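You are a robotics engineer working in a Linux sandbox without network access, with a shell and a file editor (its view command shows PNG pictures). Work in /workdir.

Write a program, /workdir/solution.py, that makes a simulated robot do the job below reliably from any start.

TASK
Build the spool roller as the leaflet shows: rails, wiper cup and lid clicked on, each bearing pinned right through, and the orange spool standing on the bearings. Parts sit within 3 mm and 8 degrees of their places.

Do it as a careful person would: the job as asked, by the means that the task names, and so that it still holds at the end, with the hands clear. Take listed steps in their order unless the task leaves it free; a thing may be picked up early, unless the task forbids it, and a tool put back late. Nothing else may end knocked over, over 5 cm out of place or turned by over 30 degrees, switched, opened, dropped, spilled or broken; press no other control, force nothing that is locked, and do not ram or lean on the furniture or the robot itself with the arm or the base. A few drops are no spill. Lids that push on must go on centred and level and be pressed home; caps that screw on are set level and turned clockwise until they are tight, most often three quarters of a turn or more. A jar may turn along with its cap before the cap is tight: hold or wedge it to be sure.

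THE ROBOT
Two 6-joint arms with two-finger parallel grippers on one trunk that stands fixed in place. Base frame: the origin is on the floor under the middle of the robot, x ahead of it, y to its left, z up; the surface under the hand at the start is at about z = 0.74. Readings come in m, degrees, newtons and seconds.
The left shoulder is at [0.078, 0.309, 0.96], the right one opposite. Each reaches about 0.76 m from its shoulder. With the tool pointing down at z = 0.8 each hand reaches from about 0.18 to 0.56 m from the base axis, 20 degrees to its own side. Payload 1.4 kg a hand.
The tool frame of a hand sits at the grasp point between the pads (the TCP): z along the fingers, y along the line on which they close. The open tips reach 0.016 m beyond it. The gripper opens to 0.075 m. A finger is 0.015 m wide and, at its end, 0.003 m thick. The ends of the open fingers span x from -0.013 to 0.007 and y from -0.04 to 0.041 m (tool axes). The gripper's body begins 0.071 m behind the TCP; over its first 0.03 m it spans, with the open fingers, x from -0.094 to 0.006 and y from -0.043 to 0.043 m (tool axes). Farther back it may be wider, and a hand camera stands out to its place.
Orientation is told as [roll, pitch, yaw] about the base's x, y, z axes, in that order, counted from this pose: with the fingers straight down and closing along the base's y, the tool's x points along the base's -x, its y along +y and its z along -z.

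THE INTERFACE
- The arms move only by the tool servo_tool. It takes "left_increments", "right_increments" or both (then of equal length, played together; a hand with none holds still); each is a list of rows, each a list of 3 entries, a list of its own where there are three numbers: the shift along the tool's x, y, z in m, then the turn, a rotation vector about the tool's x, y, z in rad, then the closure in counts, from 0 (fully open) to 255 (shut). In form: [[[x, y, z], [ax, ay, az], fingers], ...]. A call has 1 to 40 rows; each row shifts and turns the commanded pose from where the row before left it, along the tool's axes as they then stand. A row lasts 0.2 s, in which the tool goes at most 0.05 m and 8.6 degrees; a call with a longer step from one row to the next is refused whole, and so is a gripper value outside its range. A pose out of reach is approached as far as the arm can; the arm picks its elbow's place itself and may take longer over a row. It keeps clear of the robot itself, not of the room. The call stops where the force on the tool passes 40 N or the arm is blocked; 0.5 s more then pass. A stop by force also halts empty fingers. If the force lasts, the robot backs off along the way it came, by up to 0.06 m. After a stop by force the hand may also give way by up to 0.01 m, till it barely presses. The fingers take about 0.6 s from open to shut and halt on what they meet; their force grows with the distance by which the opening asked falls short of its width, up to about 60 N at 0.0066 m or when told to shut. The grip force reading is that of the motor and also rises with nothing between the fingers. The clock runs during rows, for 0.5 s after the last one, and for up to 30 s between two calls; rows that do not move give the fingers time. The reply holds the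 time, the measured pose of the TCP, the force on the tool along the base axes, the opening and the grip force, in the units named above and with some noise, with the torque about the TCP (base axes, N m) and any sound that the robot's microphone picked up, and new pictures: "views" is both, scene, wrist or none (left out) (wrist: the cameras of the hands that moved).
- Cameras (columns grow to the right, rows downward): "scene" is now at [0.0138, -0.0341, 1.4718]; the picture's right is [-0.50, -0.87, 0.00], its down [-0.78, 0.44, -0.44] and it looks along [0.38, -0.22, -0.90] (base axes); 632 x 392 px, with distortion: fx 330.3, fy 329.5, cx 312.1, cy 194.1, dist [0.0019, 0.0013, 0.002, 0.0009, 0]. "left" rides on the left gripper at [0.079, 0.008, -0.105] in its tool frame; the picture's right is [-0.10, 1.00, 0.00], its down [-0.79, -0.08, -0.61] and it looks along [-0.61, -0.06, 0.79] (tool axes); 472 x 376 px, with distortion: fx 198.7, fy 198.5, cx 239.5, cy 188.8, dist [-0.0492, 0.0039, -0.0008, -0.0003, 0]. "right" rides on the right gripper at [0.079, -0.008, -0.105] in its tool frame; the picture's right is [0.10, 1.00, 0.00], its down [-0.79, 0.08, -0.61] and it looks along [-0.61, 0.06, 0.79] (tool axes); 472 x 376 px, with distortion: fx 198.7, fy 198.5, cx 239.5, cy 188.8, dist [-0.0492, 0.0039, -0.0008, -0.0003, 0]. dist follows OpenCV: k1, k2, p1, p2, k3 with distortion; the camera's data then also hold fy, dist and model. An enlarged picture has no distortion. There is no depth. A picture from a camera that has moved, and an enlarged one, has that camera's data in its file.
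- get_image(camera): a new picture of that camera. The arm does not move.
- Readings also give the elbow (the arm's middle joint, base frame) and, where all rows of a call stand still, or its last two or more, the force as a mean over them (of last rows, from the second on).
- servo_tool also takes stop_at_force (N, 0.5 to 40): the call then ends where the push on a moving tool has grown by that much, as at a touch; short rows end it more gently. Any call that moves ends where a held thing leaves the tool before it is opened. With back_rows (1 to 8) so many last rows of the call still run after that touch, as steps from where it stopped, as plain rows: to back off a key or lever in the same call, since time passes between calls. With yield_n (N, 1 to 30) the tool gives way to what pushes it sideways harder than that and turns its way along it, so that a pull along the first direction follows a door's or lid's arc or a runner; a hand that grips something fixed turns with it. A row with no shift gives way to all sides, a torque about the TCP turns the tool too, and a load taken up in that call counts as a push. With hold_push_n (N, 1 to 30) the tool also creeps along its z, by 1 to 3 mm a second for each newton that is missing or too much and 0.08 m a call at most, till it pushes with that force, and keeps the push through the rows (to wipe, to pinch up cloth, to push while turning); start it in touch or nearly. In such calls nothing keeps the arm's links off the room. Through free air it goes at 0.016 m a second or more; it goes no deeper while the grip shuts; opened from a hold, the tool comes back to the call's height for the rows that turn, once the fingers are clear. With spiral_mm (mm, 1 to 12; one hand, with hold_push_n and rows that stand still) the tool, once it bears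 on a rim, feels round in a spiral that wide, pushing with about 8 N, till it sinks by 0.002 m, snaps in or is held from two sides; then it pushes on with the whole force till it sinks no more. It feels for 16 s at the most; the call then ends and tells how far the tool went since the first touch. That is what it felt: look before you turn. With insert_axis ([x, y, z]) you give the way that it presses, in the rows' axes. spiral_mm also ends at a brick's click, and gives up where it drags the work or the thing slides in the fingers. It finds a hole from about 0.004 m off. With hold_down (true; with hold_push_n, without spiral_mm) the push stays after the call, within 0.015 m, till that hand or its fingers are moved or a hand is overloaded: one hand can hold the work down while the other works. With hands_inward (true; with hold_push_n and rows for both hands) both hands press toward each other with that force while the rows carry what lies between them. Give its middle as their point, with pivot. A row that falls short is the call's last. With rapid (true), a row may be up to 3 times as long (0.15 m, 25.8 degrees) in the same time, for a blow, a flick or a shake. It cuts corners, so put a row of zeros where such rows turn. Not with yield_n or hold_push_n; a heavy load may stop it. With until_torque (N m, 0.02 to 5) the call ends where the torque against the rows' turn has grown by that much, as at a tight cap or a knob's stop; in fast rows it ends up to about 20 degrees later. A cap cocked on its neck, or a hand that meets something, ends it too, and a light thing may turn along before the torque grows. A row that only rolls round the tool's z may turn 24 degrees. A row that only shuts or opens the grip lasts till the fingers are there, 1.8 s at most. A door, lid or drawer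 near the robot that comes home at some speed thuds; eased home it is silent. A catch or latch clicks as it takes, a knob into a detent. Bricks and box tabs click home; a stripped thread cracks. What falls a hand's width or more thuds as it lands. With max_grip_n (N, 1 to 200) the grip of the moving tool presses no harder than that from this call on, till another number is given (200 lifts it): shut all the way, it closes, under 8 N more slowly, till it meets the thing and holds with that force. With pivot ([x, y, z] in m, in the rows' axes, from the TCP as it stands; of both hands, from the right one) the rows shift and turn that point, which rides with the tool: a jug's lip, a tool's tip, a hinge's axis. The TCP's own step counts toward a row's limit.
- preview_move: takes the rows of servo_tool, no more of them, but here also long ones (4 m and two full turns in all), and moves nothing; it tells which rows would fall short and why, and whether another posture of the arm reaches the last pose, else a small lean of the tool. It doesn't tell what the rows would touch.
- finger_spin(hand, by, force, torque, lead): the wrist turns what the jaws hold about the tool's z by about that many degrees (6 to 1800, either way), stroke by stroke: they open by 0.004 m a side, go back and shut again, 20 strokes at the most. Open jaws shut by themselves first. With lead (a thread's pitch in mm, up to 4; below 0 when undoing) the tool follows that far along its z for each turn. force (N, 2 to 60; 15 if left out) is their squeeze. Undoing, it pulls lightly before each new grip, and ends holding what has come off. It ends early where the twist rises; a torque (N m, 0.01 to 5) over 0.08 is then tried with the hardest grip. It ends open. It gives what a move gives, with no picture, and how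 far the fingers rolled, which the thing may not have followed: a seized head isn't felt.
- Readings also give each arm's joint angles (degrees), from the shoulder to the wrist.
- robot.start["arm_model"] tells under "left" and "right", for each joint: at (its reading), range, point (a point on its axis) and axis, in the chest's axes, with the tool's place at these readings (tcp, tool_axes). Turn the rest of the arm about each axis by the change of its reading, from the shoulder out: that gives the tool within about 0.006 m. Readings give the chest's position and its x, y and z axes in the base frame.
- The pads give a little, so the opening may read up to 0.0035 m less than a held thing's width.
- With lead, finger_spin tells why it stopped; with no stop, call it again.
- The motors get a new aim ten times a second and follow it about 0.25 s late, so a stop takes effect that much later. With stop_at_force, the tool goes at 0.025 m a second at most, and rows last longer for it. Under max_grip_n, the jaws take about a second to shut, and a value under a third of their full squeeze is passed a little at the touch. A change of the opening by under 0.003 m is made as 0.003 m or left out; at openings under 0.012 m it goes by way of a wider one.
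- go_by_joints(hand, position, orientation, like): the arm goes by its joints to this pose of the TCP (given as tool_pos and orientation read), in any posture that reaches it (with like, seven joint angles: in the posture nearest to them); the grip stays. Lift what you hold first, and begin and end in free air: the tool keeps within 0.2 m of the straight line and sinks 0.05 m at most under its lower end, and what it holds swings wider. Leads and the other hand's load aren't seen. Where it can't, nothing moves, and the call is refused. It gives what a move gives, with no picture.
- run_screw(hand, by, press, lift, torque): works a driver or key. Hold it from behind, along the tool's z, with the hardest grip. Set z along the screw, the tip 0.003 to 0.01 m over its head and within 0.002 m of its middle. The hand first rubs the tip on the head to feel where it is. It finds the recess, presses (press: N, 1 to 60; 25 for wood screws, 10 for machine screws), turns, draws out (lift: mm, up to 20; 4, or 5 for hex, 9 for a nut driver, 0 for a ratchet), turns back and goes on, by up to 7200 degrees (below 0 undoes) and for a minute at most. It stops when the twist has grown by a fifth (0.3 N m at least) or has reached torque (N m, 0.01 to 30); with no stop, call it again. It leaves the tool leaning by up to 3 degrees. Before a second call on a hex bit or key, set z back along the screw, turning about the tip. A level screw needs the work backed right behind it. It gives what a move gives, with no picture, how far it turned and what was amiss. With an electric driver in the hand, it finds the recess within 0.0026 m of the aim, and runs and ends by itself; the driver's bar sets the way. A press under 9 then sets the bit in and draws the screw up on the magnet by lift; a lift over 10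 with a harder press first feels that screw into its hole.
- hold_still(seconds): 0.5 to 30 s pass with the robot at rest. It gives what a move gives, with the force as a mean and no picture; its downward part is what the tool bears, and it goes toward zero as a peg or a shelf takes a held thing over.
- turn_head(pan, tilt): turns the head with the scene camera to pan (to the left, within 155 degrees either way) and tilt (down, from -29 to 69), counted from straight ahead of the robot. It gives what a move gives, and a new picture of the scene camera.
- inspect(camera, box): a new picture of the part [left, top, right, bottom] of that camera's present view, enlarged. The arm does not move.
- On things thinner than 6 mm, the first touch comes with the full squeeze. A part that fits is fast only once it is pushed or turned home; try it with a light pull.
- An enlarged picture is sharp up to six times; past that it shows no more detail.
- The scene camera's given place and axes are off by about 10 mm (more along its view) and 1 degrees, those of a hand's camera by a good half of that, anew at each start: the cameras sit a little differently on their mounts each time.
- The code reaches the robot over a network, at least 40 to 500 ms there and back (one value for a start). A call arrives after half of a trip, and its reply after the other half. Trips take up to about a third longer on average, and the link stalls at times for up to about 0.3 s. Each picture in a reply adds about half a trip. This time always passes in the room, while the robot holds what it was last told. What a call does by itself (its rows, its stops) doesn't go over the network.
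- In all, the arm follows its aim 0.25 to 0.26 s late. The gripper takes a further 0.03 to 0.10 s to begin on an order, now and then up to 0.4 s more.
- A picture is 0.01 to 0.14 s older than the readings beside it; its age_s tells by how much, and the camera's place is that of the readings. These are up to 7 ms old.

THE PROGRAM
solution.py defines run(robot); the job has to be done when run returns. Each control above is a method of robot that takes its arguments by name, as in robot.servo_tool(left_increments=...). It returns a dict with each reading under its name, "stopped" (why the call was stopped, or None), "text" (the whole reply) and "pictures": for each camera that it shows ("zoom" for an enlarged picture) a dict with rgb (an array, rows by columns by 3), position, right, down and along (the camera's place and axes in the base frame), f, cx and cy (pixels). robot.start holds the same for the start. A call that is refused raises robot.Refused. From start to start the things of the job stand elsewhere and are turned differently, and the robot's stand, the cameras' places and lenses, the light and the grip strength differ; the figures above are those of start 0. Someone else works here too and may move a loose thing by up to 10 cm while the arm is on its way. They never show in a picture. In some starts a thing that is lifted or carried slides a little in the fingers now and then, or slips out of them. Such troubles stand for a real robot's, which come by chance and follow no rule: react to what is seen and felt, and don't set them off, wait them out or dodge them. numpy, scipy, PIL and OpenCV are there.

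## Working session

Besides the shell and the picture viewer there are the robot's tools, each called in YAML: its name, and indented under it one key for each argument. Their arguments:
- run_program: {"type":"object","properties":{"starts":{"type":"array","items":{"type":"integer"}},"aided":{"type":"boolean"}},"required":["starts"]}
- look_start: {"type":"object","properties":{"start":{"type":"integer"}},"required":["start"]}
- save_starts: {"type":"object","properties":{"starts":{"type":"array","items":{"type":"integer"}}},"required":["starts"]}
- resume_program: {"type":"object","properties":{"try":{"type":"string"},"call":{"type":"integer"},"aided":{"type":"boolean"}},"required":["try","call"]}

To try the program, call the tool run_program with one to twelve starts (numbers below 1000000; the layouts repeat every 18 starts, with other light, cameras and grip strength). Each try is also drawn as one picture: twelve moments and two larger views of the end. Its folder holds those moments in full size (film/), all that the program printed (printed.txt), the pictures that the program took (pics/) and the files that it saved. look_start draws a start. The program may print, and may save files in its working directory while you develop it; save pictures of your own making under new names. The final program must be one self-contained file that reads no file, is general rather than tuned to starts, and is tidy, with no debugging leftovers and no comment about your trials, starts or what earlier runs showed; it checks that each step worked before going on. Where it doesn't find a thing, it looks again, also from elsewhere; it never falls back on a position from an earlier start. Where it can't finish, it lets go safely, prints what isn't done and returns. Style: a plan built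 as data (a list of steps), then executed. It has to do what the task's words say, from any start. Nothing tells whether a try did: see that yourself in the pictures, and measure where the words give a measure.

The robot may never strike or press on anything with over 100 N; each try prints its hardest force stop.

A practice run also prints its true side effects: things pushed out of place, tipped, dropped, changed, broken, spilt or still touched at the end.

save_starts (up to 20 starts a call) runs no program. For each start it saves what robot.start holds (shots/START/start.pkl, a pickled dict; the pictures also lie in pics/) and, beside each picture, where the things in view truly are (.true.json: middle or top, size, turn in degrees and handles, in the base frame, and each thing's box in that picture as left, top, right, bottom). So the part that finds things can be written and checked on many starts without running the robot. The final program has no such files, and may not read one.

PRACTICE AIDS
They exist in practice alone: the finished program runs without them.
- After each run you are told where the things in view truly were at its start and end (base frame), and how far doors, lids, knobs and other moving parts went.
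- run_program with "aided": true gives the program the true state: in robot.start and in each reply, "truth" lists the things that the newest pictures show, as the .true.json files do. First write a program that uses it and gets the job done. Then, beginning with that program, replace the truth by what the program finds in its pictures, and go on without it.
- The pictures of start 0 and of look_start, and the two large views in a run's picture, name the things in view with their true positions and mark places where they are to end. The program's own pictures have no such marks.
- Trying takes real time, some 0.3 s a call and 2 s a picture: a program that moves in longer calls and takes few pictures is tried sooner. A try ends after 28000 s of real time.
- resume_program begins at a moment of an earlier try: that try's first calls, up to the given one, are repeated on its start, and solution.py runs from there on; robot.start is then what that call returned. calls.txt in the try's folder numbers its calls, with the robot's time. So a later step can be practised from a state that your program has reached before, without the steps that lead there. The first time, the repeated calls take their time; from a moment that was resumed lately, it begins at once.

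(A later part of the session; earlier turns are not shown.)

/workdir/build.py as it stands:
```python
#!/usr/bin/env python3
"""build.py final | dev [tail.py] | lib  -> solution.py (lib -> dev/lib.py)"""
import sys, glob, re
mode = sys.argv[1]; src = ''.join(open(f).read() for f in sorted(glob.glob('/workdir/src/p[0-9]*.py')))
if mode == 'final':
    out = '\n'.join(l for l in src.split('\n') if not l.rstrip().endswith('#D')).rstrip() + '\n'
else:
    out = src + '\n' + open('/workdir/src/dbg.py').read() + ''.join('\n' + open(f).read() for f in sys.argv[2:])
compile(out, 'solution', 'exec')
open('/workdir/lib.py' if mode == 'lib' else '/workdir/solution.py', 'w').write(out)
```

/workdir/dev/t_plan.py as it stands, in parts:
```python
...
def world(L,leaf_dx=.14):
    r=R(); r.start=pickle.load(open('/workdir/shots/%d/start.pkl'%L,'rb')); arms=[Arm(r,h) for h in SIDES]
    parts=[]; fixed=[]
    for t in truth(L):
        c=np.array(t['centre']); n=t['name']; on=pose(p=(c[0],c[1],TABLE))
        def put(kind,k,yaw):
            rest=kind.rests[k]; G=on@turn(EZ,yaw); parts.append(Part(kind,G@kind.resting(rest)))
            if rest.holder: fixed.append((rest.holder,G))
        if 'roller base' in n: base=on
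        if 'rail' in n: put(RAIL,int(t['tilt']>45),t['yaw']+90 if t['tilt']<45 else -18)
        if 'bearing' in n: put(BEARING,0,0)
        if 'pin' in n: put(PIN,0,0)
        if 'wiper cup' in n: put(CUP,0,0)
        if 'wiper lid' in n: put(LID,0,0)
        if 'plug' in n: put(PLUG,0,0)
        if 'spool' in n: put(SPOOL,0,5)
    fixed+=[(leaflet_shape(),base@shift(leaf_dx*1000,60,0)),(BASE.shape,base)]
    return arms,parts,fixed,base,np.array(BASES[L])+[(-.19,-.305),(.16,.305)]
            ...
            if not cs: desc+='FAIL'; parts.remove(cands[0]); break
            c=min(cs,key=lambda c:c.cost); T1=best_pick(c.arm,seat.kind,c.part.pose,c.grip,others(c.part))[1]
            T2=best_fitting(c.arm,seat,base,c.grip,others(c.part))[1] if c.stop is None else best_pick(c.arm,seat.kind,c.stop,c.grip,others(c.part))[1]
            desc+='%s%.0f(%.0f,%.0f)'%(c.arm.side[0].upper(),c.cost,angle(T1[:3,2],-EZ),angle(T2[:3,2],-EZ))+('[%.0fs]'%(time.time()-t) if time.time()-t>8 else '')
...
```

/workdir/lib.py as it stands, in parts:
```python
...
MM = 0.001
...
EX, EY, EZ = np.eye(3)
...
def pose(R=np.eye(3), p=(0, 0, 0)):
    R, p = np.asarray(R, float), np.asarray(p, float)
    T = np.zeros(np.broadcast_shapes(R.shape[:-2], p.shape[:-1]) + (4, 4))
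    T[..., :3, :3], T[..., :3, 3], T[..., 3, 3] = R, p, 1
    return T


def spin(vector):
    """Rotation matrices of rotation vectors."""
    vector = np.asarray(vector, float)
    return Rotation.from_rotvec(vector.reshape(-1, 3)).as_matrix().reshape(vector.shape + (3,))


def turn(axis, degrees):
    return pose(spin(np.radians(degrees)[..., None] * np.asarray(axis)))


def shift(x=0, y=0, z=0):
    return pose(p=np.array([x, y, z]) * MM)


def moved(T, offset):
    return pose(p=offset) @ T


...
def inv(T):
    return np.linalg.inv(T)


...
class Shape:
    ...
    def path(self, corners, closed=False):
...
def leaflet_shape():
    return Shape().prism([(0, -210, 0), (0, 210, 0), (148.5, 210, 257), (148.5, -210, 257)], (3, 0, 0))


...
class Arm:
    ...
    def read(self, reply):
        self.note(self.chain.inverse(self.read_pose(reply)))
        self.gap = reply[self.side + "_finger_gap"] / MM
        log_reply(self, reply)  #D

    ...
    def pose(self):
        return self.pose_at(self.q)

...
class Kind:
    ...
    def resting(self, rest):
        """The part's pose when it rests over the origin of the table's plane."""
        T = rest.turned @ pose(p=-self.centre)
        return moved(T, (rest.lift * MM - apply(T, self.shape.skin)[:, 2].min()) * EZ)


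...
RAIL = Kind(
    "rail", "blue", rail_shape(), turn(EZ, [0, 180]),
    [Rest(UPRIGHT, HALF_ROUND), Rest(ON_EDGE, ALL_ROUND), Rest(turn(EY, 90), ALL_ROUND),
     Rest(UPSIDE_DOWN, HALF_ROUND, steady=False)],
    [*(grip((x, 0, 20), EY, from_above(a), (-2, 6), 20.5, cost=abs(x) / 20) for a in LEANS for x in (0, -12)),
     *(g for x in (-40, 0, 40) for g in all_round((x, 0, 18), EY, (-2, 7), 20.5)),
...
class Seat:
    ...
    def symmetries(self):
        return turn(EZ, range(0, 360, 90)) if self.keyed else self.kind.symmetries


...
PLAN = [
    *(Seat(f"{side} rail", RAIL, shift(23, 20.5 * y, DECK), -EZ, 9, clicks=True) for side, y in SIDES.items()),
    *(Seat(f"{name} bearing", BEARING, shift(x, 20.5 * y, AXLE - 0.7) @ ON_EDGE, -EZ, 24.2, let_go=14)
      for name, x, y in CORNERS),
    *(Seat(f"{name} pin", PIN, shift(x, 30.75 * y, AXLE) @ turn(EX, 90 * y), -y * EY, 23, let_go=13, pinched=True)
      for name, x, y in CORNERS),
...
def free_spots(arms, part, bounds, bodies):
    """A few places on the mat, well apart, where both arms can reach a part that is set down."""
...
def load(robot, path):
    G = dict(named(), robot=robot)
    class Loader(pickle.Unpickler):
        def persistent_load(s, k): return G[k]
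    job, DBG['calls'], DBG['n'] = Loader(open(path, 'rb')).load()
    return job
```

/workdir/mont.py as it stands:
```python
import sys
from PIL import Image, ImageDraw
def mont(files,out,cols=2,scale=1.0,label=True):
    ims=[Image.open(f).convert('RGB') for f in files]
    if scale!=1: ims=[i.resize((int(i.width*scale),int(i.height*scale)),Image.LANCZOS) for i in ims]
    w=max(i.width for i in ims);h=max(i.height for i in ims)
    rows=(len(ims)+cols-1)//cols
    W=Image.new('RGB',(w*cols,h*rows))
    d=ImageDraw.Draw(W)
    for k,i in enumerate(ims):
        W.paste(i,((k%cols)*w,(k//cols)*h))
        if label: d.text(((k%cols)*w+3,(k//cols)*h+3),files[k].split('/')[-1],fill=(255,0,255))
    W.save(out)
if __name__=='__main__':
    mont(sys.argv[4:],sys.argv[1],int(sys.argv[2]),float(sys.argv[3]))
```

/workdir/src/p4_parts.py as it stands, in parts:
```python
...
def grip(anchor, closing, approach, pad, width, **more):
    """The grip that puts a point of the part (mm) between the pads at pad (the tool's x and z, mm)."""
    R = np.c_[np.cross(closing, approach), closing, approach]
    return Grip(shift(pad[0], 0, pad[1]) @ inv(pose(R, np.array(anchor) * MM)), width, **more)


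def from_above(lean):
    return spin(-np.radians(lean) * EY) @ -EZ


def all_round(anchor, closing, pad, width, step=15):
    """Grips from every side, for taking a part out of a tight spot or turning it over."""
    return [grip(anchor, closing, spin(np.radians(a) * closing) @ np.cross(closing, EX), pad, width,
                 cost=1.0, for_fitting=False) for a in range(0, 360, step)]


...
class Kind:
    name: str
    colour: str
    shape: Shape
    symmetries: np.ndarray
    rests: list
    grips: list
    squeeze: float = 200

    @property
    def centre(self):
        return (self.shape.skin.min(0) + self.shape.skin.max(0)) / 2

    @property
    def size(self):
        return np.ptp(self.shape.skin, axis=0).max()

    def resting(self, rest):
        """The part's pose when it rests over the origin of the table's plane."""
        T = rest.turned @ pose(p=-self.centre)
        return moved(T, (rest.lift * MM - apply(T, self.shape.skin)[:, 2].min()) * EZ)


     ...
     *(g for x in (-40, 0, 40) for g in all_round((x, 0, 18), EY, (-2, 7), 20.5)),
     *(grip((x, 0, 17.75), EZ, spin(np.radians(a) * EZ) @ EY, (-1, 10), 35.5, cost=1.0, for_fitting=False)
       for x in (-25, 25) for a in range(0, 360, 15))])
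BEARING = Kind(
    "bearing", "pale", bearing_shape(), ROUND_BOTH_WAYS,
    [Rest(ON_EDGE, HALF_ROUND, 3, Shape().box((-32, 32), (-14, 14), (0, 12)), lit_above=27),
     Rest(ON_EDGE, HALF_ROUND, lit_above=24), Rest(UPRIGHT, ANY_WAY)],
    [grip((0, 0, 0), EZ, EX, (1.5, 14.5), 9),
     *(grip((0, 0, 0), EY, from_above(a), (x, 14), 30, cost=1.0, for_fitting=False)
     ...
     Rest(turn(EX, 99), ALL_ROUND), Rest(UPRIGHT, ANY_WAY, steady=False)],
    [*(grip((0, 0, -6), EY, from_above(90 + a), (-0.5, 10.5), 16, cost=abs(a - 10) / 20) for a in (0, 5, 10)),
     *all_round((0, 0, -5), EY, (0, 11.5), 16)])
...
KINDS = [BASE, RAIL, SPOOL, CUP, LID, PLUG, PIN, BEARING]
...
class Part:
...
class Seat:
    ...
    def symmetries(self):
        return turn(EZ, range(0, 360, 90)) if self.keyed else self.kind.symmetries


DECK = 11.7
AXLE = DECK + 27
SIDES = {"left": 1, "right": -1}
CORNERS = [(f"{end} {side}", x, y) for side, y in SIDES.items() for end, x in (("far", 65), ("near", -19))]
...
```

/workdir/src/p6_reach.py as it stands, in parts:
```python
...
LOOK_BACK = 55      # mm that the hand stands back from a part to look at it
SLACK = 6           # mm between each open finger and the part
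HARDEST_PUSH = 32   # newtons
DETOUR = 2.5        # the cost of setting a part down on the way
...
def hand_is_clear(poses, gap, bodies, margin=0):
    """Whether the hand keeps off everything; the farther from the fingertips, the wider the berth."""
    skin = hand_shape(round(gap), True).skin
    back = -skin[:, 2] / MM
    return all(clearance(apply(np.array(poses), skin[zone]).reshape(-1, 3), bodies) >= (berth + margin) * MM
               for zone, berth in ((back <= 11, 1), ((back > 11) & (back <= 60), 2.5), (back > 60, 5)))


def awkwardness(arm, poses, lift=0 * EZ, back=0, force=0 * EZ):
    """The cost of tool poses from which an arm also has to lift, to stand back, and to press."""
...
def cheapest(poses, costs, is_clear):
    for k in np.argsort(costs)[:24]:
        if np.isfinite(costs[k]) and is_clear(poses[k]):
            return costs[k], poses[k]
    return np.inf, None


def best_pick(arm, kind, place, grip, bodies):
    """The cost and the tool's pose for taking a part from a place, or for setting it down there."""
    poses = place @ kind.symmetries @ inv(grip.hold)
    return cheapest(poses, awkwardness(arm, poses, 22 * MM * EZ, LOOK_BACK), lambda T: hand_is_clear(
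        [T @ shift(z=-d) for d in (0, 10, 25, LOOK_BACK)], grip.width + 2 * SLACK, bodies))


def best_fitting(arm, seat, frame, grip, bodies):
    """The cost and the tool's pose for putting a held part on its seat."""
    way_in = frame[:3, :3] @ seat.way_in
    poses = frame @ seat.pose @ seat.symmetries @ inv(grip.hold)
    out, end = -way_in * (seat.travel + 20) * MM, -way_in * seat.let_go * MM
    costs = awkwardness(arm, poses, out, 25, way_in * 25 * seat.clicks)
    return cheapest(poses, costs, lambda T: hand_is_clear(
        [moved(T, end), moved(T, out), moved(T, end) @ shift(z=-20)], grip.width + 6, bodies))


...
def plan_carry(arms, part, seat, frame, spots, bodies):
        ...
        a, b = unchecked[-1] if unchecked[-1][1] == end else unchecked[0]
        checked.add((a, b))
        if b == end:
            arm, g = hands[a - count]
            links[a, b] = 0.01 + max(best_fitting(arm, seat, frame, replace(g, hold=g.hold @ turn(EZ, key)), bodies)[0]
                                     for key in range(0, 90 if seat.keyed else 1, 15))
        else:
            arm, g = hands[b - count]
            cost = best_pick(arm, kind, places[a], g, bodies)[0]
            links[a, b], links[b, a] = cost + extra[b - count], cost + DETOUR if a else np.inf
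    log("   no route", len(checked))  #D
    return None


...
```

```bash
cd /workdir; python3 - <<'EOF'
import re
p='src/p4_parts.py'; s=open(p).read()
s=s.replace("""    squeeze: float = 200

    @property
    def centre""","""    squeeze: float = 200
    rolls: tuple = (0,)     # degrees by which the fingers may meet it askew, and set it straight as they shut

    @property
    def centre""")
s=s.replace("""       for x in (-25, 25) for a in range(0, 360, 15))])
BEARING""","""       for x in (-25, 25) for a in range(0, 360, 15))], rolls=(0, -7, 7, -14, 14))
BEARING""")
s=s.replace("""[*(grip((0, 0, -6), EY, from_above(90 + a), (-0.5, 10.5), 16, cost=abs(a - 10) / 20) for a in (0, 5, 10)),""",
"""[*(grip((0, 0, -8.5), EY, from_above(90 + a), (-0.5, 10.5), 16, cost=abs(a - 15) / 20) for a in (5, 10, 12, 15, 20)),""")
s=s.replace("""        return turn(EZ, range(0, 360, 90)) if self.keyed else self.kind.symmetries
""","""        return turn(EZ, range(0, 360, 90)) if self.keyed else self.kind.symmetries

    def stand_off(self, frame):
        \"\"\"The way from the seat to where the part waits while the hand looks.\"\"\"
        return (12 * EZ - frame[:3, :3] @ self.way_in * (self.travel + 8)) * MM
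""")
open(p,'w').write(s)
p='src/p6_reach.py'; s=open(p).read()
s=s.replace('''def best_pick(arm, kind, place, grip, bodies):
    """The cost and the tool's pose for taking a part from a place, or for setting it down there."""
    poses = place @ kind.symmetries @ inv(grip.hold)
    return cheapest(poses, awkwardness(arm, poses, 22 * MM * EZ, LOOK_BACK), lambda T: hand_is_clear(
''','''def best_pick(arm, kind, place, grip, bodies, rolls=(0,)):
    """The cost and the tool's pose for taking a part from a place, or for setting it down there."""
    poses = (place @ kind.symmetries @ inv(grip.hold))[:, None] @ shift(z=8) @ turn(EX, rolls) @ shift(z=-8)
    costs = awkwardness(arm, poses, 22 * MM * EZ, LOOK_BACK) + np.abs(rolls) / 7
    return cheapest(poses.reshape(-1, 4, 4), costs.ravel(), lambda T: hand_is_clear(
''')
s=s.replace("out, end = -way_in * (seat.travel + 20) * MM, -way_in","out, end = seat.stand_off(frame), -way_in")
s=s.replace("[moved(T, end), moved(T, out), moved(T, end) @ shift(z=-20)], grip.width + 6, bodies))","[moved(T, end), moved(T, out), moved(T, end) @ shift(z=-20)], grip.width + 2 * EASE, bodies))")
s=s.replace("HARDEST_PUSH = 32","EASE = 2.5          # mm by which each finger leaves a part that is seated\nHARDEST_PUSH = 32")
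s=s.replace("cost = best_pick(arm, kind, places[a], g, bodies)[0]","cost = best_pick(arm, kind, places[a], g, bodies, (0,) if a else kind.rolls)[0]")
open(p,'w').write(s)
p='dev/t_plan.py'; s=open(p).read()
s=s.replace("    fixed+=[(leaflet_shape()","""    if L<12:
        found,leaf=pickle.load(open('/workdir/dev/found_%d.pkl'%L,'rb')); K={k.name:k for k in KINDS}
        parts=[Part(K[n],T) for n,T,h in found if n!='base']; fixed=[(K[n].rests[0].holder,H) for n,T,h in found for H in h]
    fixed+=[(leaflet_shape()""")
s=s.replace("c.grip,others(c.part))[1]\n            T2","c.grip,others(c.part),seat.kind.rolls)[1]\n            T2")
open(p,'w').write(s)
EOF
python3 build.py lib; (python3 dev/t_plan.py 0 1 2 3 4 5 6 7 8 > /tmp/a.txt &  python3 dev/t_plan.py 9 10 11 12 13 14 15 16 17 > /tmp/b.txt; wait); cat /tmp/a.txt /tmp/b.txt
```

```text
0 5s ra:R0(5,5) ra:R1(9,5) be:R1(5,15) be:R0(10,5) be:R1(25,10) be:L3(25,35) pi:L1(15,25) pi:L1(12,13) pi:L4(15,6)>R1(3,13) pi:L4(16,6)>R1(3,12) cu:R0(0,0) pl:R0(0,0) li:R0(0,0) sp:R1(10,15)
1 6s ra:R0(10,10) ra:R3(26,25) be:L1(0,30) be:L1(0,15) be:R2(30,15) be:L1(20,25) pi:L1(10,18) pi:L1(10,11) pi:L4(12,3)>R1(6,16) pi:L4(16,6)>R1(6,15) cu:R0(0,0) pl:R0(0,0) li:R0(0,0) sp:R1(10,20)
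2 5s ra:R1(20,20) ra:R2(17,15) be:R2(15,30) be:L1(5,25) be:R3(40,25) be:L3(30,35) pi:L2(12,28) pi:L1(10,14) pi:L4(16,6)>R1(6,18) pi:L4(16,3)>R1(6,15) cu:R0(0,0) pl:L3(35,35) li:R0(5,5) sp:R1(10,25)
3 4s ra:R1(20,20) ra:R1(20,20) be:R2(15,30) be:L1(5,25) be:R3(45,25) be:L3(30,35) pi:L2(12,28) pi:L1(10,14) pi:L4(16,6)>R1(6,18) pi:L4(18,6)>R1(3,13) cu:R0(5,5) pl:R0(5,5) li:R0(5,5) sp:R1(10,25)
4 4s ra:R3(35,35) ra:R3(26,25) be:L1(0,30) be:L0(5,10) be:L2(10,35) be:L1(25,15) pi:L2(10,18) pi:L1(10,11) pi:L5(16,8)>R1(3,28) pi:L4(13,3)>R1(6,16) cu:L0(5,5) pl:L0(5,5) li:L0(5,5) sp:R2(15,35)
5 6s ra:R0(0,0) ra:R2(25,25) be:L0(0,5) be:L0(0,0) be:L0(0,10) be:L0(5,0) pi:L1(10,10) pi:L1(10,10) pi:L4(15,6)>R1(6,15) pi:L4(15,6)>R1(6,15) cu:L0(0,0) pl:L0(0,0) li:R0(0,0) sp:R0(5,10)
6 4s ra:R0(5,5) ra:R0(5,5) be:R1(5,15) be:R0(10,5) be:R1(25,10) be:L3(25,35) pi:L1(15,25) pi:L1(12,13) pi:L4(15,6)>R1(3,13) pi:L4(16,6)>R1(3,12) cu:R0(0,0) pl:R1(25,25) li:R0(0,0) sp:R1(10,15)
7 4s ra:L1(20,20) ra:R2(25,25) be:L1(0,30) be:L0(5,10) be:L2(10,35) be:L1(25,15) pi:L2(10,18) pi:L1(10,11) pi:L5(13,3)>R1(3,28) pi:L4(13,3)>R1(8,16) cu:L0(5,5) pl:L0(5,5) li:L0(5,5) sp:R2(15,35)
8 6s ra:R0(5,5) ra:L2(25,25) be:L0(0,15) be:L0(0,5) be:L1(0,20) be:L0(10,5) pi:L1(10,11) pi:L1(10,10) pi:L4(12,3)>R1(6,16) pi:L4(12,3)>R1(6,15) cu:R0(0,0) pl:L0(0,0) li:R0(0,0) sp:R1(5,15)
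9 5s ra:L1(10,10) ra:R2(17,15) be:L0(0,10) be:L0(0,0) be:L0(0,15) be:L0(5,5) pi:L1(10,10) pi:L1(10,10) pi:L4(15,8)>R1(6,16) pi:L4(15,8)>R1(6,15) cu:L0(0,0) pl:L0(0,0) li:R0(5,5) sp:R1(5,20)
10 5s ra:R3(24,20) ra:FAIL be:R2(15,30) be:L1(5,25) be:R3(40,25) be:L3(30,35) pi:L2(12,28) pi:L1(10,14) pi:L4(16,6)>R1(6,18) pi:L4(18,6)>R1(3,13) cu:R0(5,5) pl:R0(5,5) li:R0(5,5) sp:R1(10,25)
11 4s ra:R0(0,0) ra:R0(0,0) be:R0(0,5) be:L0(0,5) be:R0(5,5) be:L0(5,5) pi:L1(10,11) pi:L1(10,10) pi:L4(12,3)>R1(6,15) pi:L4(12,3)>R1(6,15) cu:L0(0,0) pl:L0(5,5) li:R0(0,0) sp:R0(5,10)
12 4s ra:R1(15,15) ra:R0(10,10) be:L1(0,25) be:L0(0,10) be:L1(5,30) be:L1(15,15) pi:L1(10,14) pi:L1(10,10) pi:L4(12,3)>R1(6,16) pi:L4(13,3)>R1(6,15) cu:R0(0,0) pl:L0(5,5) li:R0(5,5) sp:R1(10,20)
13 4s ra:L1(20,20) ra:R2(25,25) be:L1(0,30) be:L0(5,10) be:L2(10,35) be:L1(25,15) pi:L2(10,18) pi:L1(10,11) pi:L5(16,6)>R1(3,28) pi:L4(16,6)>R1(6,16) cu:L0(5,5) pl:L0(5,5) li:L1(15,15) sp:R2(15,35)
14 4s ra:L1(10,10) ra:R0(10,10) be:L0(0,10) be:L0(0,0) be:L0(0,15) be:L0(5,5) pi:L1(10,10) pi:L1(10,10) pi:L4(12,3)>R1(6,16) pi:L4(12,3)>R1(6,15) cu:L0(0,0) pl:L0(0,0) li:L0(5,5) sp:R1(5,20)
15 4s ra:R1(15,15) ra:R0(10,10) be:L1(0,25) be:L0(0,10) be:L1(5,30) be:L1(15,15) pi:L1(10,14) pi:L1(10,10) pi:L4(12,3)>R1(6,16) pi:L4(13,3)>R1(6,15) cu:L0(0,0) pl:R0(5,5) li:R0(5,5) sp:R1(10,20)
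16 4s ra:L0(5,5) ra:R0(10,10) be:L0(0,10) be:L0(0,0) be:L0(0,15) be:L0(5,5) pi:L1(10,10) pi:L1(10,10) pi:L4(12,3)>R1(6,16) pi:L4(12,3)>R1(6,15) cu:L0(0,0) pl:L0(0,0) li:L0(5,5) sp:R1(5,20)
17 4s ra:R1(15,15) ra:R1(12,10) be:L1(0,25) be:L0(0,10) be:L1(5,30) be:L1(15,15) pi:L1(10,14) pi:L1(10,10) pi:L4(12,3)>R1(6,16) pi:L4(13,3)>R1(6,15) cu:L0(0,0) pl:R3(35,35) li:R0(5,5) sp:R1(10,20)
```

```bash
cd /workdir; cat > dev/t_diag2.py <<'EOF'
import sys; sys.path.insert(0,'/workdir/dev')
from t_plan import *
arms,parts,fixed,base,bounds=world(10)
rails=[p for p in parts if p.kind is RAIL]; lying=[p for p in rails if abs(p.pose[2,2])<.5][0]; parts=[p for p in parts if p.kind is not RAIL]
bodies=[p.body for p in parts]+fixed+[(RAIL.shape,base@PLAN[0].pose)]
print(lying.pose)
spots=free_spots(arms,lying,bounds,bodies); print(spots)
arm=arms[1]
for k,g in enumerate(RAIL.grips):
    if g.for_fitting: continue
    c=best_pick(arm,RAIL,lying.pose,g,bodies,RAIL.rolls)[0]
    on=[]
    for ri,rest in enumerate(RAIL.rests[:3]):
        best=np.inf; guess=np.inf
        for spot in spots[:3]:
            for yaw in rest.yaws[::2]:
                P=moved(turn(EZ,yaw)@RAIL.resting(rest),spot)
                gg=awkwardness(arm,P@RAIL.symmetries@inv(g.hold),22*MM*EZ,LOOK_BACK).min(); guess=min(guess,gg)
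                if gg<best: best=min(best,best_pick(arm,RAIL,P,g,bodies)[0])
        on.append('%.1f/%.1f'%(guess,best))
    if np.isfinite(c) or any('inf/inf' not in o for o in on): print(k,g.width,'appr',inv(g.hold)[:3,2],'at',inv(g.hold)[:3,3]*1000,'pick %.1f'%c,on)
EOF
python3 dev/t_diag2.py | cut -c1-170 | grep -v "pick inf \['[0-9.]*/[0-9.inf]*', 'inf/inf', 'inf/inf'\]"
```

```text
[[ 0.95 -0.   -0.31  0.47]
 [-0.31 -0.   -0.95 -0.13]
 [-0.    1.   -0.    0.75]
 [ 0.    0.    0.    1.  ]]
[array([ 0.48, -0.17,  0.74]), array([ 0.38, -0.33,  0.74]), array([ 0.56, -0.17,  0.74])]
23 20.5 appr [-0.71  0.   -0.71] at [-36.46   0.    24.36] pick inf ['2.8/inf', 'inf/inf', '2.3/2.3']
24 20.5 appr [-0.87  0.   -0.5 ] at [-34.94   0.    23.23] pick inf ['inf/inf', 'inf/inf', '1.0/1.0']
25 20.5 appr [-0.97  0.   -0.26] at [-33.76   0.    21.74] pick inf ['inf/inf', 'inf/inf', '0.3/0.3']
26 20.5 appr [-1.  0. -0.] at [-33.   0.  20.] pick inf ['inf/inf', 'inf/inf', '0.0/0.0']
27 20.5 appr [-0.97  0.    0.26] at [-32.72   0.    18.12] pick inf ['inf/inf', 'inf/inf', '0.3/0.3']
28 20.5 appr [-0.87  0.    0.5 ] at [-32.94   0.    16.23] pick inf ['inf/inf', 'inf/inf', '1.3/1.3']
29 20.5 appr [-0.71  0.    0.71] at [-33.64   0.    14.46] pick inf ['inf/inf', 'inf/inf', '2.9/3.0']
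34 20.5 appr [0.5  0.   0.87] at [-41.77   0.    10.94] pick inf ['inf/inf', 'inf/inf', '4.0/4.0']
35 20.5 appr [0.71 0.   0.71] at [-43.54   0.    11.64] pick inf ['inf/inf', 'inf/inf', '2.3/2.3']
36 20.5 appr [0.87 0.   0.5 ] at [-45.06   0.    12.77] pick inf ['inf/inf', 'inf/inf', '1.0/1.0']
37 20.5 appr [0.97 0.   0.26] at [-46.24   0.    14.26] pick inf ['inf/inf', 'inf/inf', '0.3/0.3']
38 20.5 appr [1. 0. 0.] at [-47.   0.  16.] pick inf ['inf/inf', 'inf/inf', '0.0/0.0']
39 20.5 appr [ 0.97  0.   -0.26] at [-47.28   0.    17.88] pick inf ['inf/inf', 'inf/inf', '0.6/0.6']
40 20.5 appr [ 0.87  0.   -0.5 ] at [-47.06   0.    19.77] pick inf ['inf/inf', 'inf/inf', '1.5/1.5']
41 20.5 appr [ 0.71  0.   -0.71] at [-46.36   0.    21.54] pick inf ['2.3/2.3', 'inf/inf', '3.0/3.0']
42 20.5 appr [ 0.5   0.   -0.87] at [-45.23   0.    23.06] pick inf ['1.0/1.0', 'inf/inf', '5.2/5.2']
46 20.5 appr [-0.5   0.   -0.87] at [ 1.77  0.   25.06] pick inf ['1.3/1.3', 'inf/inf', '4.0/4.0']
47 20.5 appr [-0.71  0.   -0.71] at [ 3.54  0.   24.36] pick inf ['2.9/inf', 'inf/inf', '2.3/2.3']
48 20.5 appr [-0.87  0.   -0.5 ] at [ 5.06  0.   23.23] pick inf ['inf/inf', 'inf/inf', '1.0/1.0']
49 20.5 appr [-0.97  0.   -0.26] at [ 6.24  0.   21.74] pick inf ['inf/inf', 'inf/inf', '0.3/0.3']
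50 20.5 appr [-1.  0. -0.] at [ 7.  0. 20.] pick inf ['inf/inf', 'inf/inf', '0.0/0.0']
51 20.5 appr [-0.97  0.    0.26] at [ 7.28  0.   18.12] pick inf ['inf/inf', 'inf/inf', '0.4/0.4']
52 20.5 appr [-0.87  0.    0.5 ] at [ 7.06  0.   16.23] pick inf ['inf/inf', 'inf/inf', '1.4/1.4']
53 20.5 appr [-0.71  0.    0.71] at [ 6.36  0.   14.46] pick inf ['inf/inf', 'inf/inf', '3.0/3.0']
54 20.5 appr [-0.5   0.    0.87] at [ 5.23  0.   12.94] pick inf ['inf/inf', 'inf/inf', '5.1/5.1']
58 20.5 appr [0.5  0.   0.87] at [-1.77  0.   10.94] pick inf ['inf/inf', 'inf/inf', '4.0/4.0']
59 20.5 appr [0.71 0.   0.71] at [-3.54  0.   11.64] pick inf ['inf/inf', 'inf/inf', '2.3/2.3']
60 20.5 appr [0.87 0.   0.5 ] at [-5.06  0.   12.77] pick inf ['inf/inf', 'inf/inf', '1.0/1.0']
61 20.5 appr [0.97 0.   0.26] at [-6.24  0.   14.26] pick inf ['inf/inf', 'inf/inf', '0.3/0.3']
62 20.5 appr [1. 0. 0.] at [-7.  0. 16.] pick inf ['inf/inf', 'inf/inf', '0.0/0.0']
63 20.5 appr [ 0.97  0.   -0.26] at [-7.28  0.   17.88] pick inf ['inf/inf', 'inf/inf', '0.4/0.4']
64 20.5 appr [ 0.87  0.   -0.5 ] at [-7.06  0.   19.77] pick inf ['inf/inf', 'inf/inf', '1.4/1.4']
65 20.5 appr [ 0.71  0.   -0.71] at [-6.36  0.   21.54] pick inf ['2.3/2.3', 'inf/inf', '3.0/3.0']
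66 20.5 appr [ 0.5   0.   -0.87] at [-5.23  0.   23.06] pick inf ['1.0/1.0', 'inf/inf', '5.1/5.1']
70 20.5 appr [-0.5   0.   -0.87] at [41.77  0.   25.06] pick inf ['1.3/1.3', 'inf/inf', '4.0/4.0']
71 20.5 appr [-0.71  0.   -0.71] at [43.54  0.   24.36] pick inf ['2.9/inf', 'inf/inf', '2.3/2.3']
72 20.5 appr [-0.87  0.   -0.5 ] at [45.06  0.   23.23] pick inf ['inf/inf', 'inf/inf', '1.0/1.0']
73 20.5 appr [-0.97  0.   -0.26] at [46.24  0.   21.74] pick inf ['inf/inf', 'inf/inf', '0.3/0.3']
74 20.5 appr [-1.  0. -0.] at [47.  0. 20.] pick inf ['inf/inf', 'inf/inf', '0.0/0.0']
75 20.5 appr [-0.97  0.    0.26] at [47.28  0.   18.12] pick inf ['inf/inf', 'inf/inf', '0.6/0.6']
76 20.5 appr [-0.87  0.    0.5 ] at [47.06  0.   16.23] pick inf ['inf/inf', 'inf/inf', '1.5/1.5']
77 20.5 appr [-0.71  0.    0.71] at [46.36  0.   14.46] pick inf ['inf/inf', 'inf/inf', '3.0/3.0']
78 20.5 appr [-0.5   0.    0.87] at [45.23  0.   12.94] pick inf ['inf/inf', 'inf/inf', '5.2/5.2']
83 20.5 appr [0.71 0.   0.71] at [36.46  0.   11.64] pick inf ['inf/inf', 'inf/inf', '2.3/2.3']
84 20.5 appr [0.87 0.   0.5 ] at [34.94  0.   12.77] pick inf ['inf/inf', 'inf/inf', '1.0/1.0']
85 20.5 appr [0.97 0.   0.26] at [33.76  0.   14.26] pick inf ['inf/inf', 'inf/inf', '0.3/0.3']
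86 20.5 appr [1. 0. 0.] at [33.  0. 16.] pick inf ['inf/inf', 'inf/inf', '0.0/0.0']
87 20.5 appr [ 0.97  0.   -0.26] at [32.72  0.   17.88] pick inf ['inf/inf', 'inf/inf', '0.3/0.3']
88 20.5 appr [ 0.87  0.   -0.5 ] at [32.94  0.   19.77] pick inf ['inf/inf', 'inf/inf', '1.3/1.3']
89 20.5 appr [ 0.71  0.   -0.71] at [33.64  0.   21.54] pick inf ['2.3/2.3', 'inf/inf', '2.9/3.0']
92 35.5 appr [-0.  1.  0.] at [-26.   -10.    17.75] pick inf ['inf/inf', '0.0/0.0', 'inf/inf']
93 35.5 appr [-0.26  0.97  0.  ] at [-23.38  -9.92  17.75] pick inf ['inf/inf', '0.3/0.3', 'inf/inf']
94 35.5 appr [-0.5   0.87  0.  ] at [-20.87  -9.16  17.75] pick inf ['inf/inf', '1.3/1.3', 'inf/inf']
95 35.5 appr [-0.71  0.71  0.  ] at [-18.64  -7.78  17.75] pick inf ['inf/inf', 'inf/inf', '2.3/2.3']
96 35.5 appr [-0.87  0.5   0.  ] at [-16.84  -5.87  17.75] pick inf ['inf/inf', 'inf/inf', '1.0/1.0']
97 35.5 appr [-0.97  0.26  0.  ] at [-15.6   -3.55  17.75] pick inf ['inf/inf', 'inf/inf', '0.3/0.3']
98 35.5 appr [-1.  0.  0.] at [-15.    -1.    17.75] pick inf ['inf/inf', 'inf/inf', '0.0/0.0']
99 35.5 appr [-0.97 -0.26  0.  ] at [-15.08   1.62  17.75] pick inf ['inf/inf', 'inf/inf', '0.3/0.3']
100 35.5 appr [-0.87 -0.5   0.  ] at [-15.84   4.13  17.75] pick inf ['inf/inf', 'inf/inf', '1.4/1.4']
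101 35.5 appr [-0.71 -0.71  0.  ] at [-17.22   6.36  17.75] pick inf ['inf/inf', '2.3/2.3', '2.9/2.9']
102 35.5 appr [-0.5  -0.87  0.  ] at [-19.13   8.16  17.75] pick inf ['inf/inf', '1.0/1.0', 'inf/inf']
103 35.5 appr [-0.26 -0.97  0.  ] at [-21.45   9.4   17.75] pick inf ['inf/inf', '0.3/0.3', 'inf/inf']
104 35.5 appr [-0. -1.  0.] at [-24.    10.    17.75] pick inf ['inf/inf', '0.0/0.1', 'inf/inf']
105 35.5 appr [ 0.26 -0.97  0.  ] at [-26.62   9.92  17.75] pick inf ['inf/inf', '0.3/0.3', 'inf/inf']
106 35.5 appr [ 0.5  -0.87  0.  ] at [-29.13   9.16  17.75] pick inf ['inf/inf', '1.3/1.3', '4.0/4.0']
107 35.5 appr [ 0.71 -0.71  0.  ] at [-31.36   7.78  17.75] pick inf ['inf/inf', 'inf/inf', '2.3/2.3']
108 35.5 appr [ 0.87 -0.5   0.  ] at [-33.16   5.87  17.75] pick inf ['inf/inf', 'inf/inf', '1.0/1.0']
109 35.5 appr [ 0.97 -0.26  0.  ] at [-34.4    3.55  17.75] pick inf ['inf/inf', 'inf/inf', '0.3/0.3']
110 35.5 appr [ 1. -0.  0.] at [-35.     1.    17.75] pick inf ['inf/inf', 'inf/inf', '0.0/0.0']
111 35.5 appr [0.97 0.26 0.  ] at [-34.92  -1.62  17.75] pick inf ['inf/inf', 'inf/inf', '0.5/0.5']
112 35.5 appr [0.87 0.5  0.  ] at [-34.16  -4.13  17.75] pick inf ['inf/inf', 'inf/inf', '1.5/1.5']
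113 35.5 appr [0.71 0.71 0.  ] at [-32.78  -6.36  17.75] pick inf ['inf/inf', '2.3/2.3', '3.0/3.0']
114 35.5 appr [0.5  0.87 0.  ] at [-30.87  -8.16  17.75] pick inf ['inf/inf', '1.0/1.0', '5.1/5.1']
115 35.5 appr [0.26 0.97 0.  ] at [-28.55  -9.4   17.75] pick inf ['inf/inf', '0.3/0.3', 'inf/inf']
116 35.5 appr [-0.  1.  0.] at [ 24.   -10.    17.75] pick inf ['inf/inf', '0.0/0.1', 'inf/inf']
117 35.5 appr [-0.26  0.97  0.  ] at [26.62 -9.92 17.75] pick inf ['inf/inf', '0.3/0.3', 'inf/inf']
118 35.5 appr [-0.5   0.87  0.  ] at [29.13 -9.16 17.75] pick inf ['inf/inf', '1.3/1.3', '4.0/4.0']
119 35.5 appr [-0.71  0.71  0.  ] at [31.36 -7.78 17.75] pick inf ['inf/inf', 'inf/inf', '2.3/2.3']
120 35.5 appr [-0.87  0.5   0.  ] at [33.16 -5.87 17.75] pick inf ['inf/inf', 'inf/inf', '1.0/1.0']
121 35.5 appr [-0.97  0.26  0.  ] at [34.4  -3.55 17.75] pick inf ['inf/inf', 'inf/inf', '0.3/0.3']
122 35.5 appr [-1.  0.  0.] at [35.   -1.   17.75] pick inf ['inf/inf', 'inf/inf', '0.0/0.0']
123 35.5 appr [-0.97 -0.26  0.  ] at [34.92  1.62 17.75] pick inf ['inf/inf', 'inf/inf', '0.5/0.5']
124 35.5 appr [-0.87 -0.5   0.  ] at [34.16  4.13 17.75] pick inf ['inf/inf', 'inf/inf', '1.5/1.5']
125 35.5 appr [-0.71 -0.71  0.  ] at [32.78  6.36 17.75] pick inf ['inf/inf', '2.3/2.3', '3.0/3.0']
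126 35.5 appr [-0.5  -0.87  0.  ] at [30.87  8.16 17.75] pick inf ['inf/inf', '1.0/1.0', '5.1/5.1']
127 35.5 appr [-0.26 -0.97  0.  ] at [28.55  9.4  17.75] pick inf ['inf/inf', '0.3/0.3', 'inf/inf']
128 35.5 appr [-0. -1.  0.] at [26.   10.   17.75] pick inf ['inf/inf', '0.0/0.0', 'inf/inf']
129 35.5 appr [ 0.26 -0.97  0.  ] at [23.38  9.92 17.75] pick inf ['inf/inf', '0.3/0.3', 'inf/inf']
130 35.5 appr [ 0.5  -0.87  0.  ] at [20.87  9.16 17.75] pick inf ['inf/inf', '1.3/1.3', 'inf/inf']
131 35.5 appr [ 0.71 -0.71  0.  ] at [18.64  7.78 17.75] pick inf ['inf/inf', 'inf/inf', '2.3/2.3']
132 35.5 appr [ 0.87 -0.5   0.  ] at [16.84  5.87 17.75] pick inf ['inf/inf', 'inf/inf', '1.0/1.0']
133 35.5 appr [ 0.97 -0.26  0.  ] at [15.6   3.55 17.75] pick inf ['inf/inf', 'inf/inf', '0.3/0.3']
134 35.5 appr [ 1. -0.  0.] at [15.    1.   17.75] pick inf ['inf/inf', 'inf/inf', '0.0/0.0']
135 35.5 appr [0.97 0.26 0.  ] at [15.08 -1.62 17.75] pick inf ['inf/inf', 'inf/inf', '0.3/0.3']
136 35.5 appr [0.87 0.5  0.  ] at [15.84 -4.13 17.75] pick inf ['inf/inf', 'inf/inf', '1.4/1.4']
137 35.5 appr [0.71 0.71 0.  ] at [17.22 -6.36 17.75] pick inf ['inf/inf', '2.3/2.3', '2.9/2.9']
138 35.5 appr [0.5  0.87 0.  ] at [19.13 -8.16 17.75] pick inf ['inf/inf', '1.0/1.0', 'inf/inf']
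139 35.5 appr [0.26 0.97 0.  ] at [21.45 -9.4  17.75] pick inf ['inf/inf', '0.3/0.3', 'inf/inf']
```

```bash
cd /workdir; python3 - <<'EOF'
p='src/p4_parts.py'; s=open(p).read()
s=s.replace("""     *(grip((x, 0, 17.75), EZ, spin(np.radians(a) * EZ) @ EY, (-1, 10), 35.5, cost=1.0, for_fitting=False)
       for x in (-25, 25) for a in range(0, 360, 15))], rolls=(0, -7, 7, -14, 14))""","""     *(g for closing in (EZ, -EZ) for g in all_round((25, 0, 17.75), closing, (-1, 10), 35.5))],
    rolls=(0, -7, 7, -14, 14))""")
open(p,'w').write(s)
EOF
python3 build.py lib; python3 dev/t_plan.py 10
```

```text
10 6s ra:R3(24,20) ra:R18(45,45)>R9(0,0)>R5(45,45) be:R2(15,30) be:L1(5,25) be:R3(40,25) be:L3(30,35) pi:L2(12,28) pi:L1(10,14) pi:L4(16,6)>R1(6,18) pi:L4(18,6)>R1(3,13) cu:R0(5,5) pl:R0(5,5) li:R0(5,5) sp:R1(10,25)
```

```bash
cd /workdir; ls runs/022_start14 runs/023_start14 runs/023_start14/v; grep -h -m3 -i "heard\|snap" runs/02[0-2]*/log.txt runs/018*/log.txt | cut -c1-300; grep -h '!!' runs/0[12]*/log.txt | sed 's/[0-9.]\+/N/g' | sort | uniq -c | sort -rn | head -20 | cut -c1-330; cat runs/023_start14/log.txt | tail -20 | cut -c1-200
```

```text
runs/022_start14:
calls.txt
cp_end.pkl
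cp_far_left_bearing.pkl
cp_far_right_bearing.pkl
cp_left_rail.pkl
cp_near_left_bearing.pkl
cp_near_right_bearing.pkl
cp_right_rail.pkl
cp_spool.pkl
cp_wiper_cup.pkl
cp_wiper_lid.pkl
film
film.png
log.txt
moves.pkl
pics
printed.txt
solution.py
v

runs/023_start14:
calls.txt
cp_wiper_cup.pkl
film
film.png
log.txt
moves.pkl
pics
printed.txt
solution.py
v

runs/023_start14/v:
001.pkl
001.png
002.pkl
002.png
003.pkl
003.png
004.pkl
004.png
005.pkl
005.png
006.pkl
006.png
007.pkl
007.png
008.pkl
008.png
009.pkl
010.pkl
010.png
011.pkl
011.png
012.pkl
012.png
013.pkl
013.png
014.pkl
014.png
015.pkl
015.png
016.pkl
016.png
   !! 102.0 None ['heard: snap']
   !! 99.9 None ['heard: snap']
   !! 247.7 None ['heard: snap']
{'heard': 'snap'}
   !! 295.0 None ['heard: snap']
   !! 100.7 None ['heard: snap']
{'heard': 'snap'}
   !! 174.4 None ['heard: pop']
     74    !! N None ['stops so far: N']
      8    !! N None ['heard: snap']
      2    !! N stopped in row N (left hand): the force on the tool passed its limit at N N (the readings are from after the stop); the commanded pose is now the measured one ['stopped in row N (left hand): the force on the tool passed its limit at N N (the readings are from after the stop); the commanded pose is now the measure
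      2    !! N None ['heard: pop']
      1    !! N None ['heard: thud']
   settle [-0.38  0.47 -0.33]
  view 15 left wiper cup t 127.8 call 62
   fit match 0.78 n 527 surprise 0.0 [ 0.04 -0.   -0.06  0.02 -0.03  0.  ]
   fit match 0.71 n 311 surprise 0.5 [-0.73  0.07 -0.03  0.03 -0.06 -0.07]
  off [-0.3   0.11 11.3 ] [0.13 0.29 0.23]
   settle [-0.35  0.14 -0.2 ]
in 7 off [ 1.18 -0.92 10.49] rot [-0.08 -0.03  0.12] F [5.7, -4.6, 2.7] gap 29.1
in 3 off [ 1.05 -0.88 10.09] rot [-0.08 -0.03  0.17] F [3.9, -2.2, 4.4] gap 29.1
F 2 off [ 0.9  -0.75  9.6 ] rot [-0.14 -0.11  0.12] F [0.8, 0.2, 7.0] gap 29.1
F 4 off [ 0.83 -0.72  9.51] rot [-0.21 -0.18  0.16] F [-0.8, 0.6, 9.1] gap 29.1
F 6 off [ 0.84 -0.74  9.32] rot [-0.27 -0.26  0.18] F [2.4, -2.0, 11.3] gap 29.1
F 9 off [ 0.99 -0.34  8.92] rot [-0.13 -0.25  0.08] F [-0.5, 0.1, 12.8] gap 29.1
F 12 off [ 0.91 -0.35  8.62] rot [-0.13 -0.25  0.15] F [1.6, -0.7, 16.6] gap 29.1
F 15 off [ 0.98 -0.32  8.53] rot [-0.05 -0.31  0.12] F [0.0, -0.5, 19.6] gap 29.1
F 20 off [ 0.72 -0.5   8.02] rot [-0.13 -0.25  0.09] F [0.8, -0.6, 24.9] gap 29.1
eased off [ 0.98 -0.74 10.82] rot [-0.13 -0.25  0.11] F [3.2, -1.9, 0.6] gap 29.1
  view 16 left wiper cup t 140.6 call 75
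   fit match 0.75 n 394 surprise 0.8 [ 0.43 -0.17  0.45  0.01 -0.11 -0.03]
   fit match 0.23 n 267 surprise 3.1 [-1.85  0.99 -1.13 -0.6  -1.44 -0.  ]
truth [([0.371, 0.033, 0.771], 55.0, 26)] [([0.432, 0.04, 0.75], -90.0, 0)]
```

```bash
cd /workdir; python3 mont.py /tmp/m.png 3 1 runs/023_start14/v/01[0-5].png; grep -n "view 1[0-3]" runs/023_start14/log.txt; tail -25 runs/023_start14/solution.py | cut -c1-220; cat runs/023_start14/printed.txt | head; head -5 runs/023_start14/calls.txt
```

```text
58:  view 10 left wiper cup t 70.0 call 28
74:  view 11 right wiper cup t 91.2 call 39
75:  view 12 right wiper cup t 91.2 call 40
84:  view 13 left wiper cup t 111.1 call 50
            arm.press(moved(T,-d*back*MM),d*0.5,point); s.report(arm,T,point,'in %.0f'%back)
        for F in forces:
            if 'snap' in DBG['last']['text']: log({k:v for k,v in DBG['last'].items() if 'snap' in str(v) and k!='text'}); break
            arm.press(moved(T,-d*seat.let_go*MM),d*F,point,2); s.report(arm,T,point,'F %d'%F)
        arm.press(arm.pose,0*d,point,3); s.report(arm,T,point,'eased')
        arm.set_fingers(g.width+7); arm.move(arm.pose@shift(z=-30))
        part.pose=s.base.pose@S; part.fitted=True
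        v=arm.look(point,1.5 if part.kind in (RAIL,SPOOL) else 2.5); rest=[p.body for p in s.parts if p.fitted and p is not part]
        f=fit(v,rest,[arm.hand(),part.body],pose(p=point),spread((1.2,1.2,.8),(.2,.2,.4))); v.T=inv(f.change)@v.T
        f=fit(v,[part.body],rest+[arm.hand()],pose(p=point),spread(1.5,2))
        log('truth',s.truth(part.kind.name),s.truth('base'))
BOLD0=np.array([0,0.04])

def run(robot):
    robot=Counted(robot); s=job=Job(robot); job.survey()
    seat=PLAN[10]; checkpoint(s,seat.name)
    part=[p for p in s.parts if p.kind is seat.kind][0]; arm=s.arms['left']; g=part.kind.grips[0]
    c,T1=best_pick(arm,part,g.hold,g.width,s.bodies(part)); s.travel(arm,T1@shift(z=-50)); arm.look(part.middle,1.1); part.pose[:2,3]=s.truth('cup')[0][0][:2]
    c,T1=best_pick(arm,part,g.hold,g.width,s.bodies(part)); hold=s.pick(part,arm,g,T1); y=1
    U=pose(p=(0.38,0.1*y,1.0))@turn(EZ,-90*y)@turn(EY,-80)@FINGERS_DOWN
    s.travel(arm,U,part,hold); other=s.arms['right']
    s.travel(other,pose(p=(0.36,-0.12*y,0.98))@turn(EZ,90*y)@turn(EY,-55)@FINGERS_DOWN); save_view(other.look((arm.pose@hold)[:3,3],6))
    save_view(other.look((arm.pose@arm.mount)[:3,3],3))
    s.park(other); s.travel(arm,moved(T1,20*MM*EZ),part,hold); arm.settle(T1,T1[:3,3],1,2); arm.set_fingers(45); arm.move(arm.pose@shift(z=-40))
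    job.fit_on(seat,[2,4,6,9,12,15,20])
1 0.8 s go_by_joints
2 5.4 s servo_tool
3 6.2 s go_by_joints
4 8.0 s servo_tool
5 9.2 s turn_head
```

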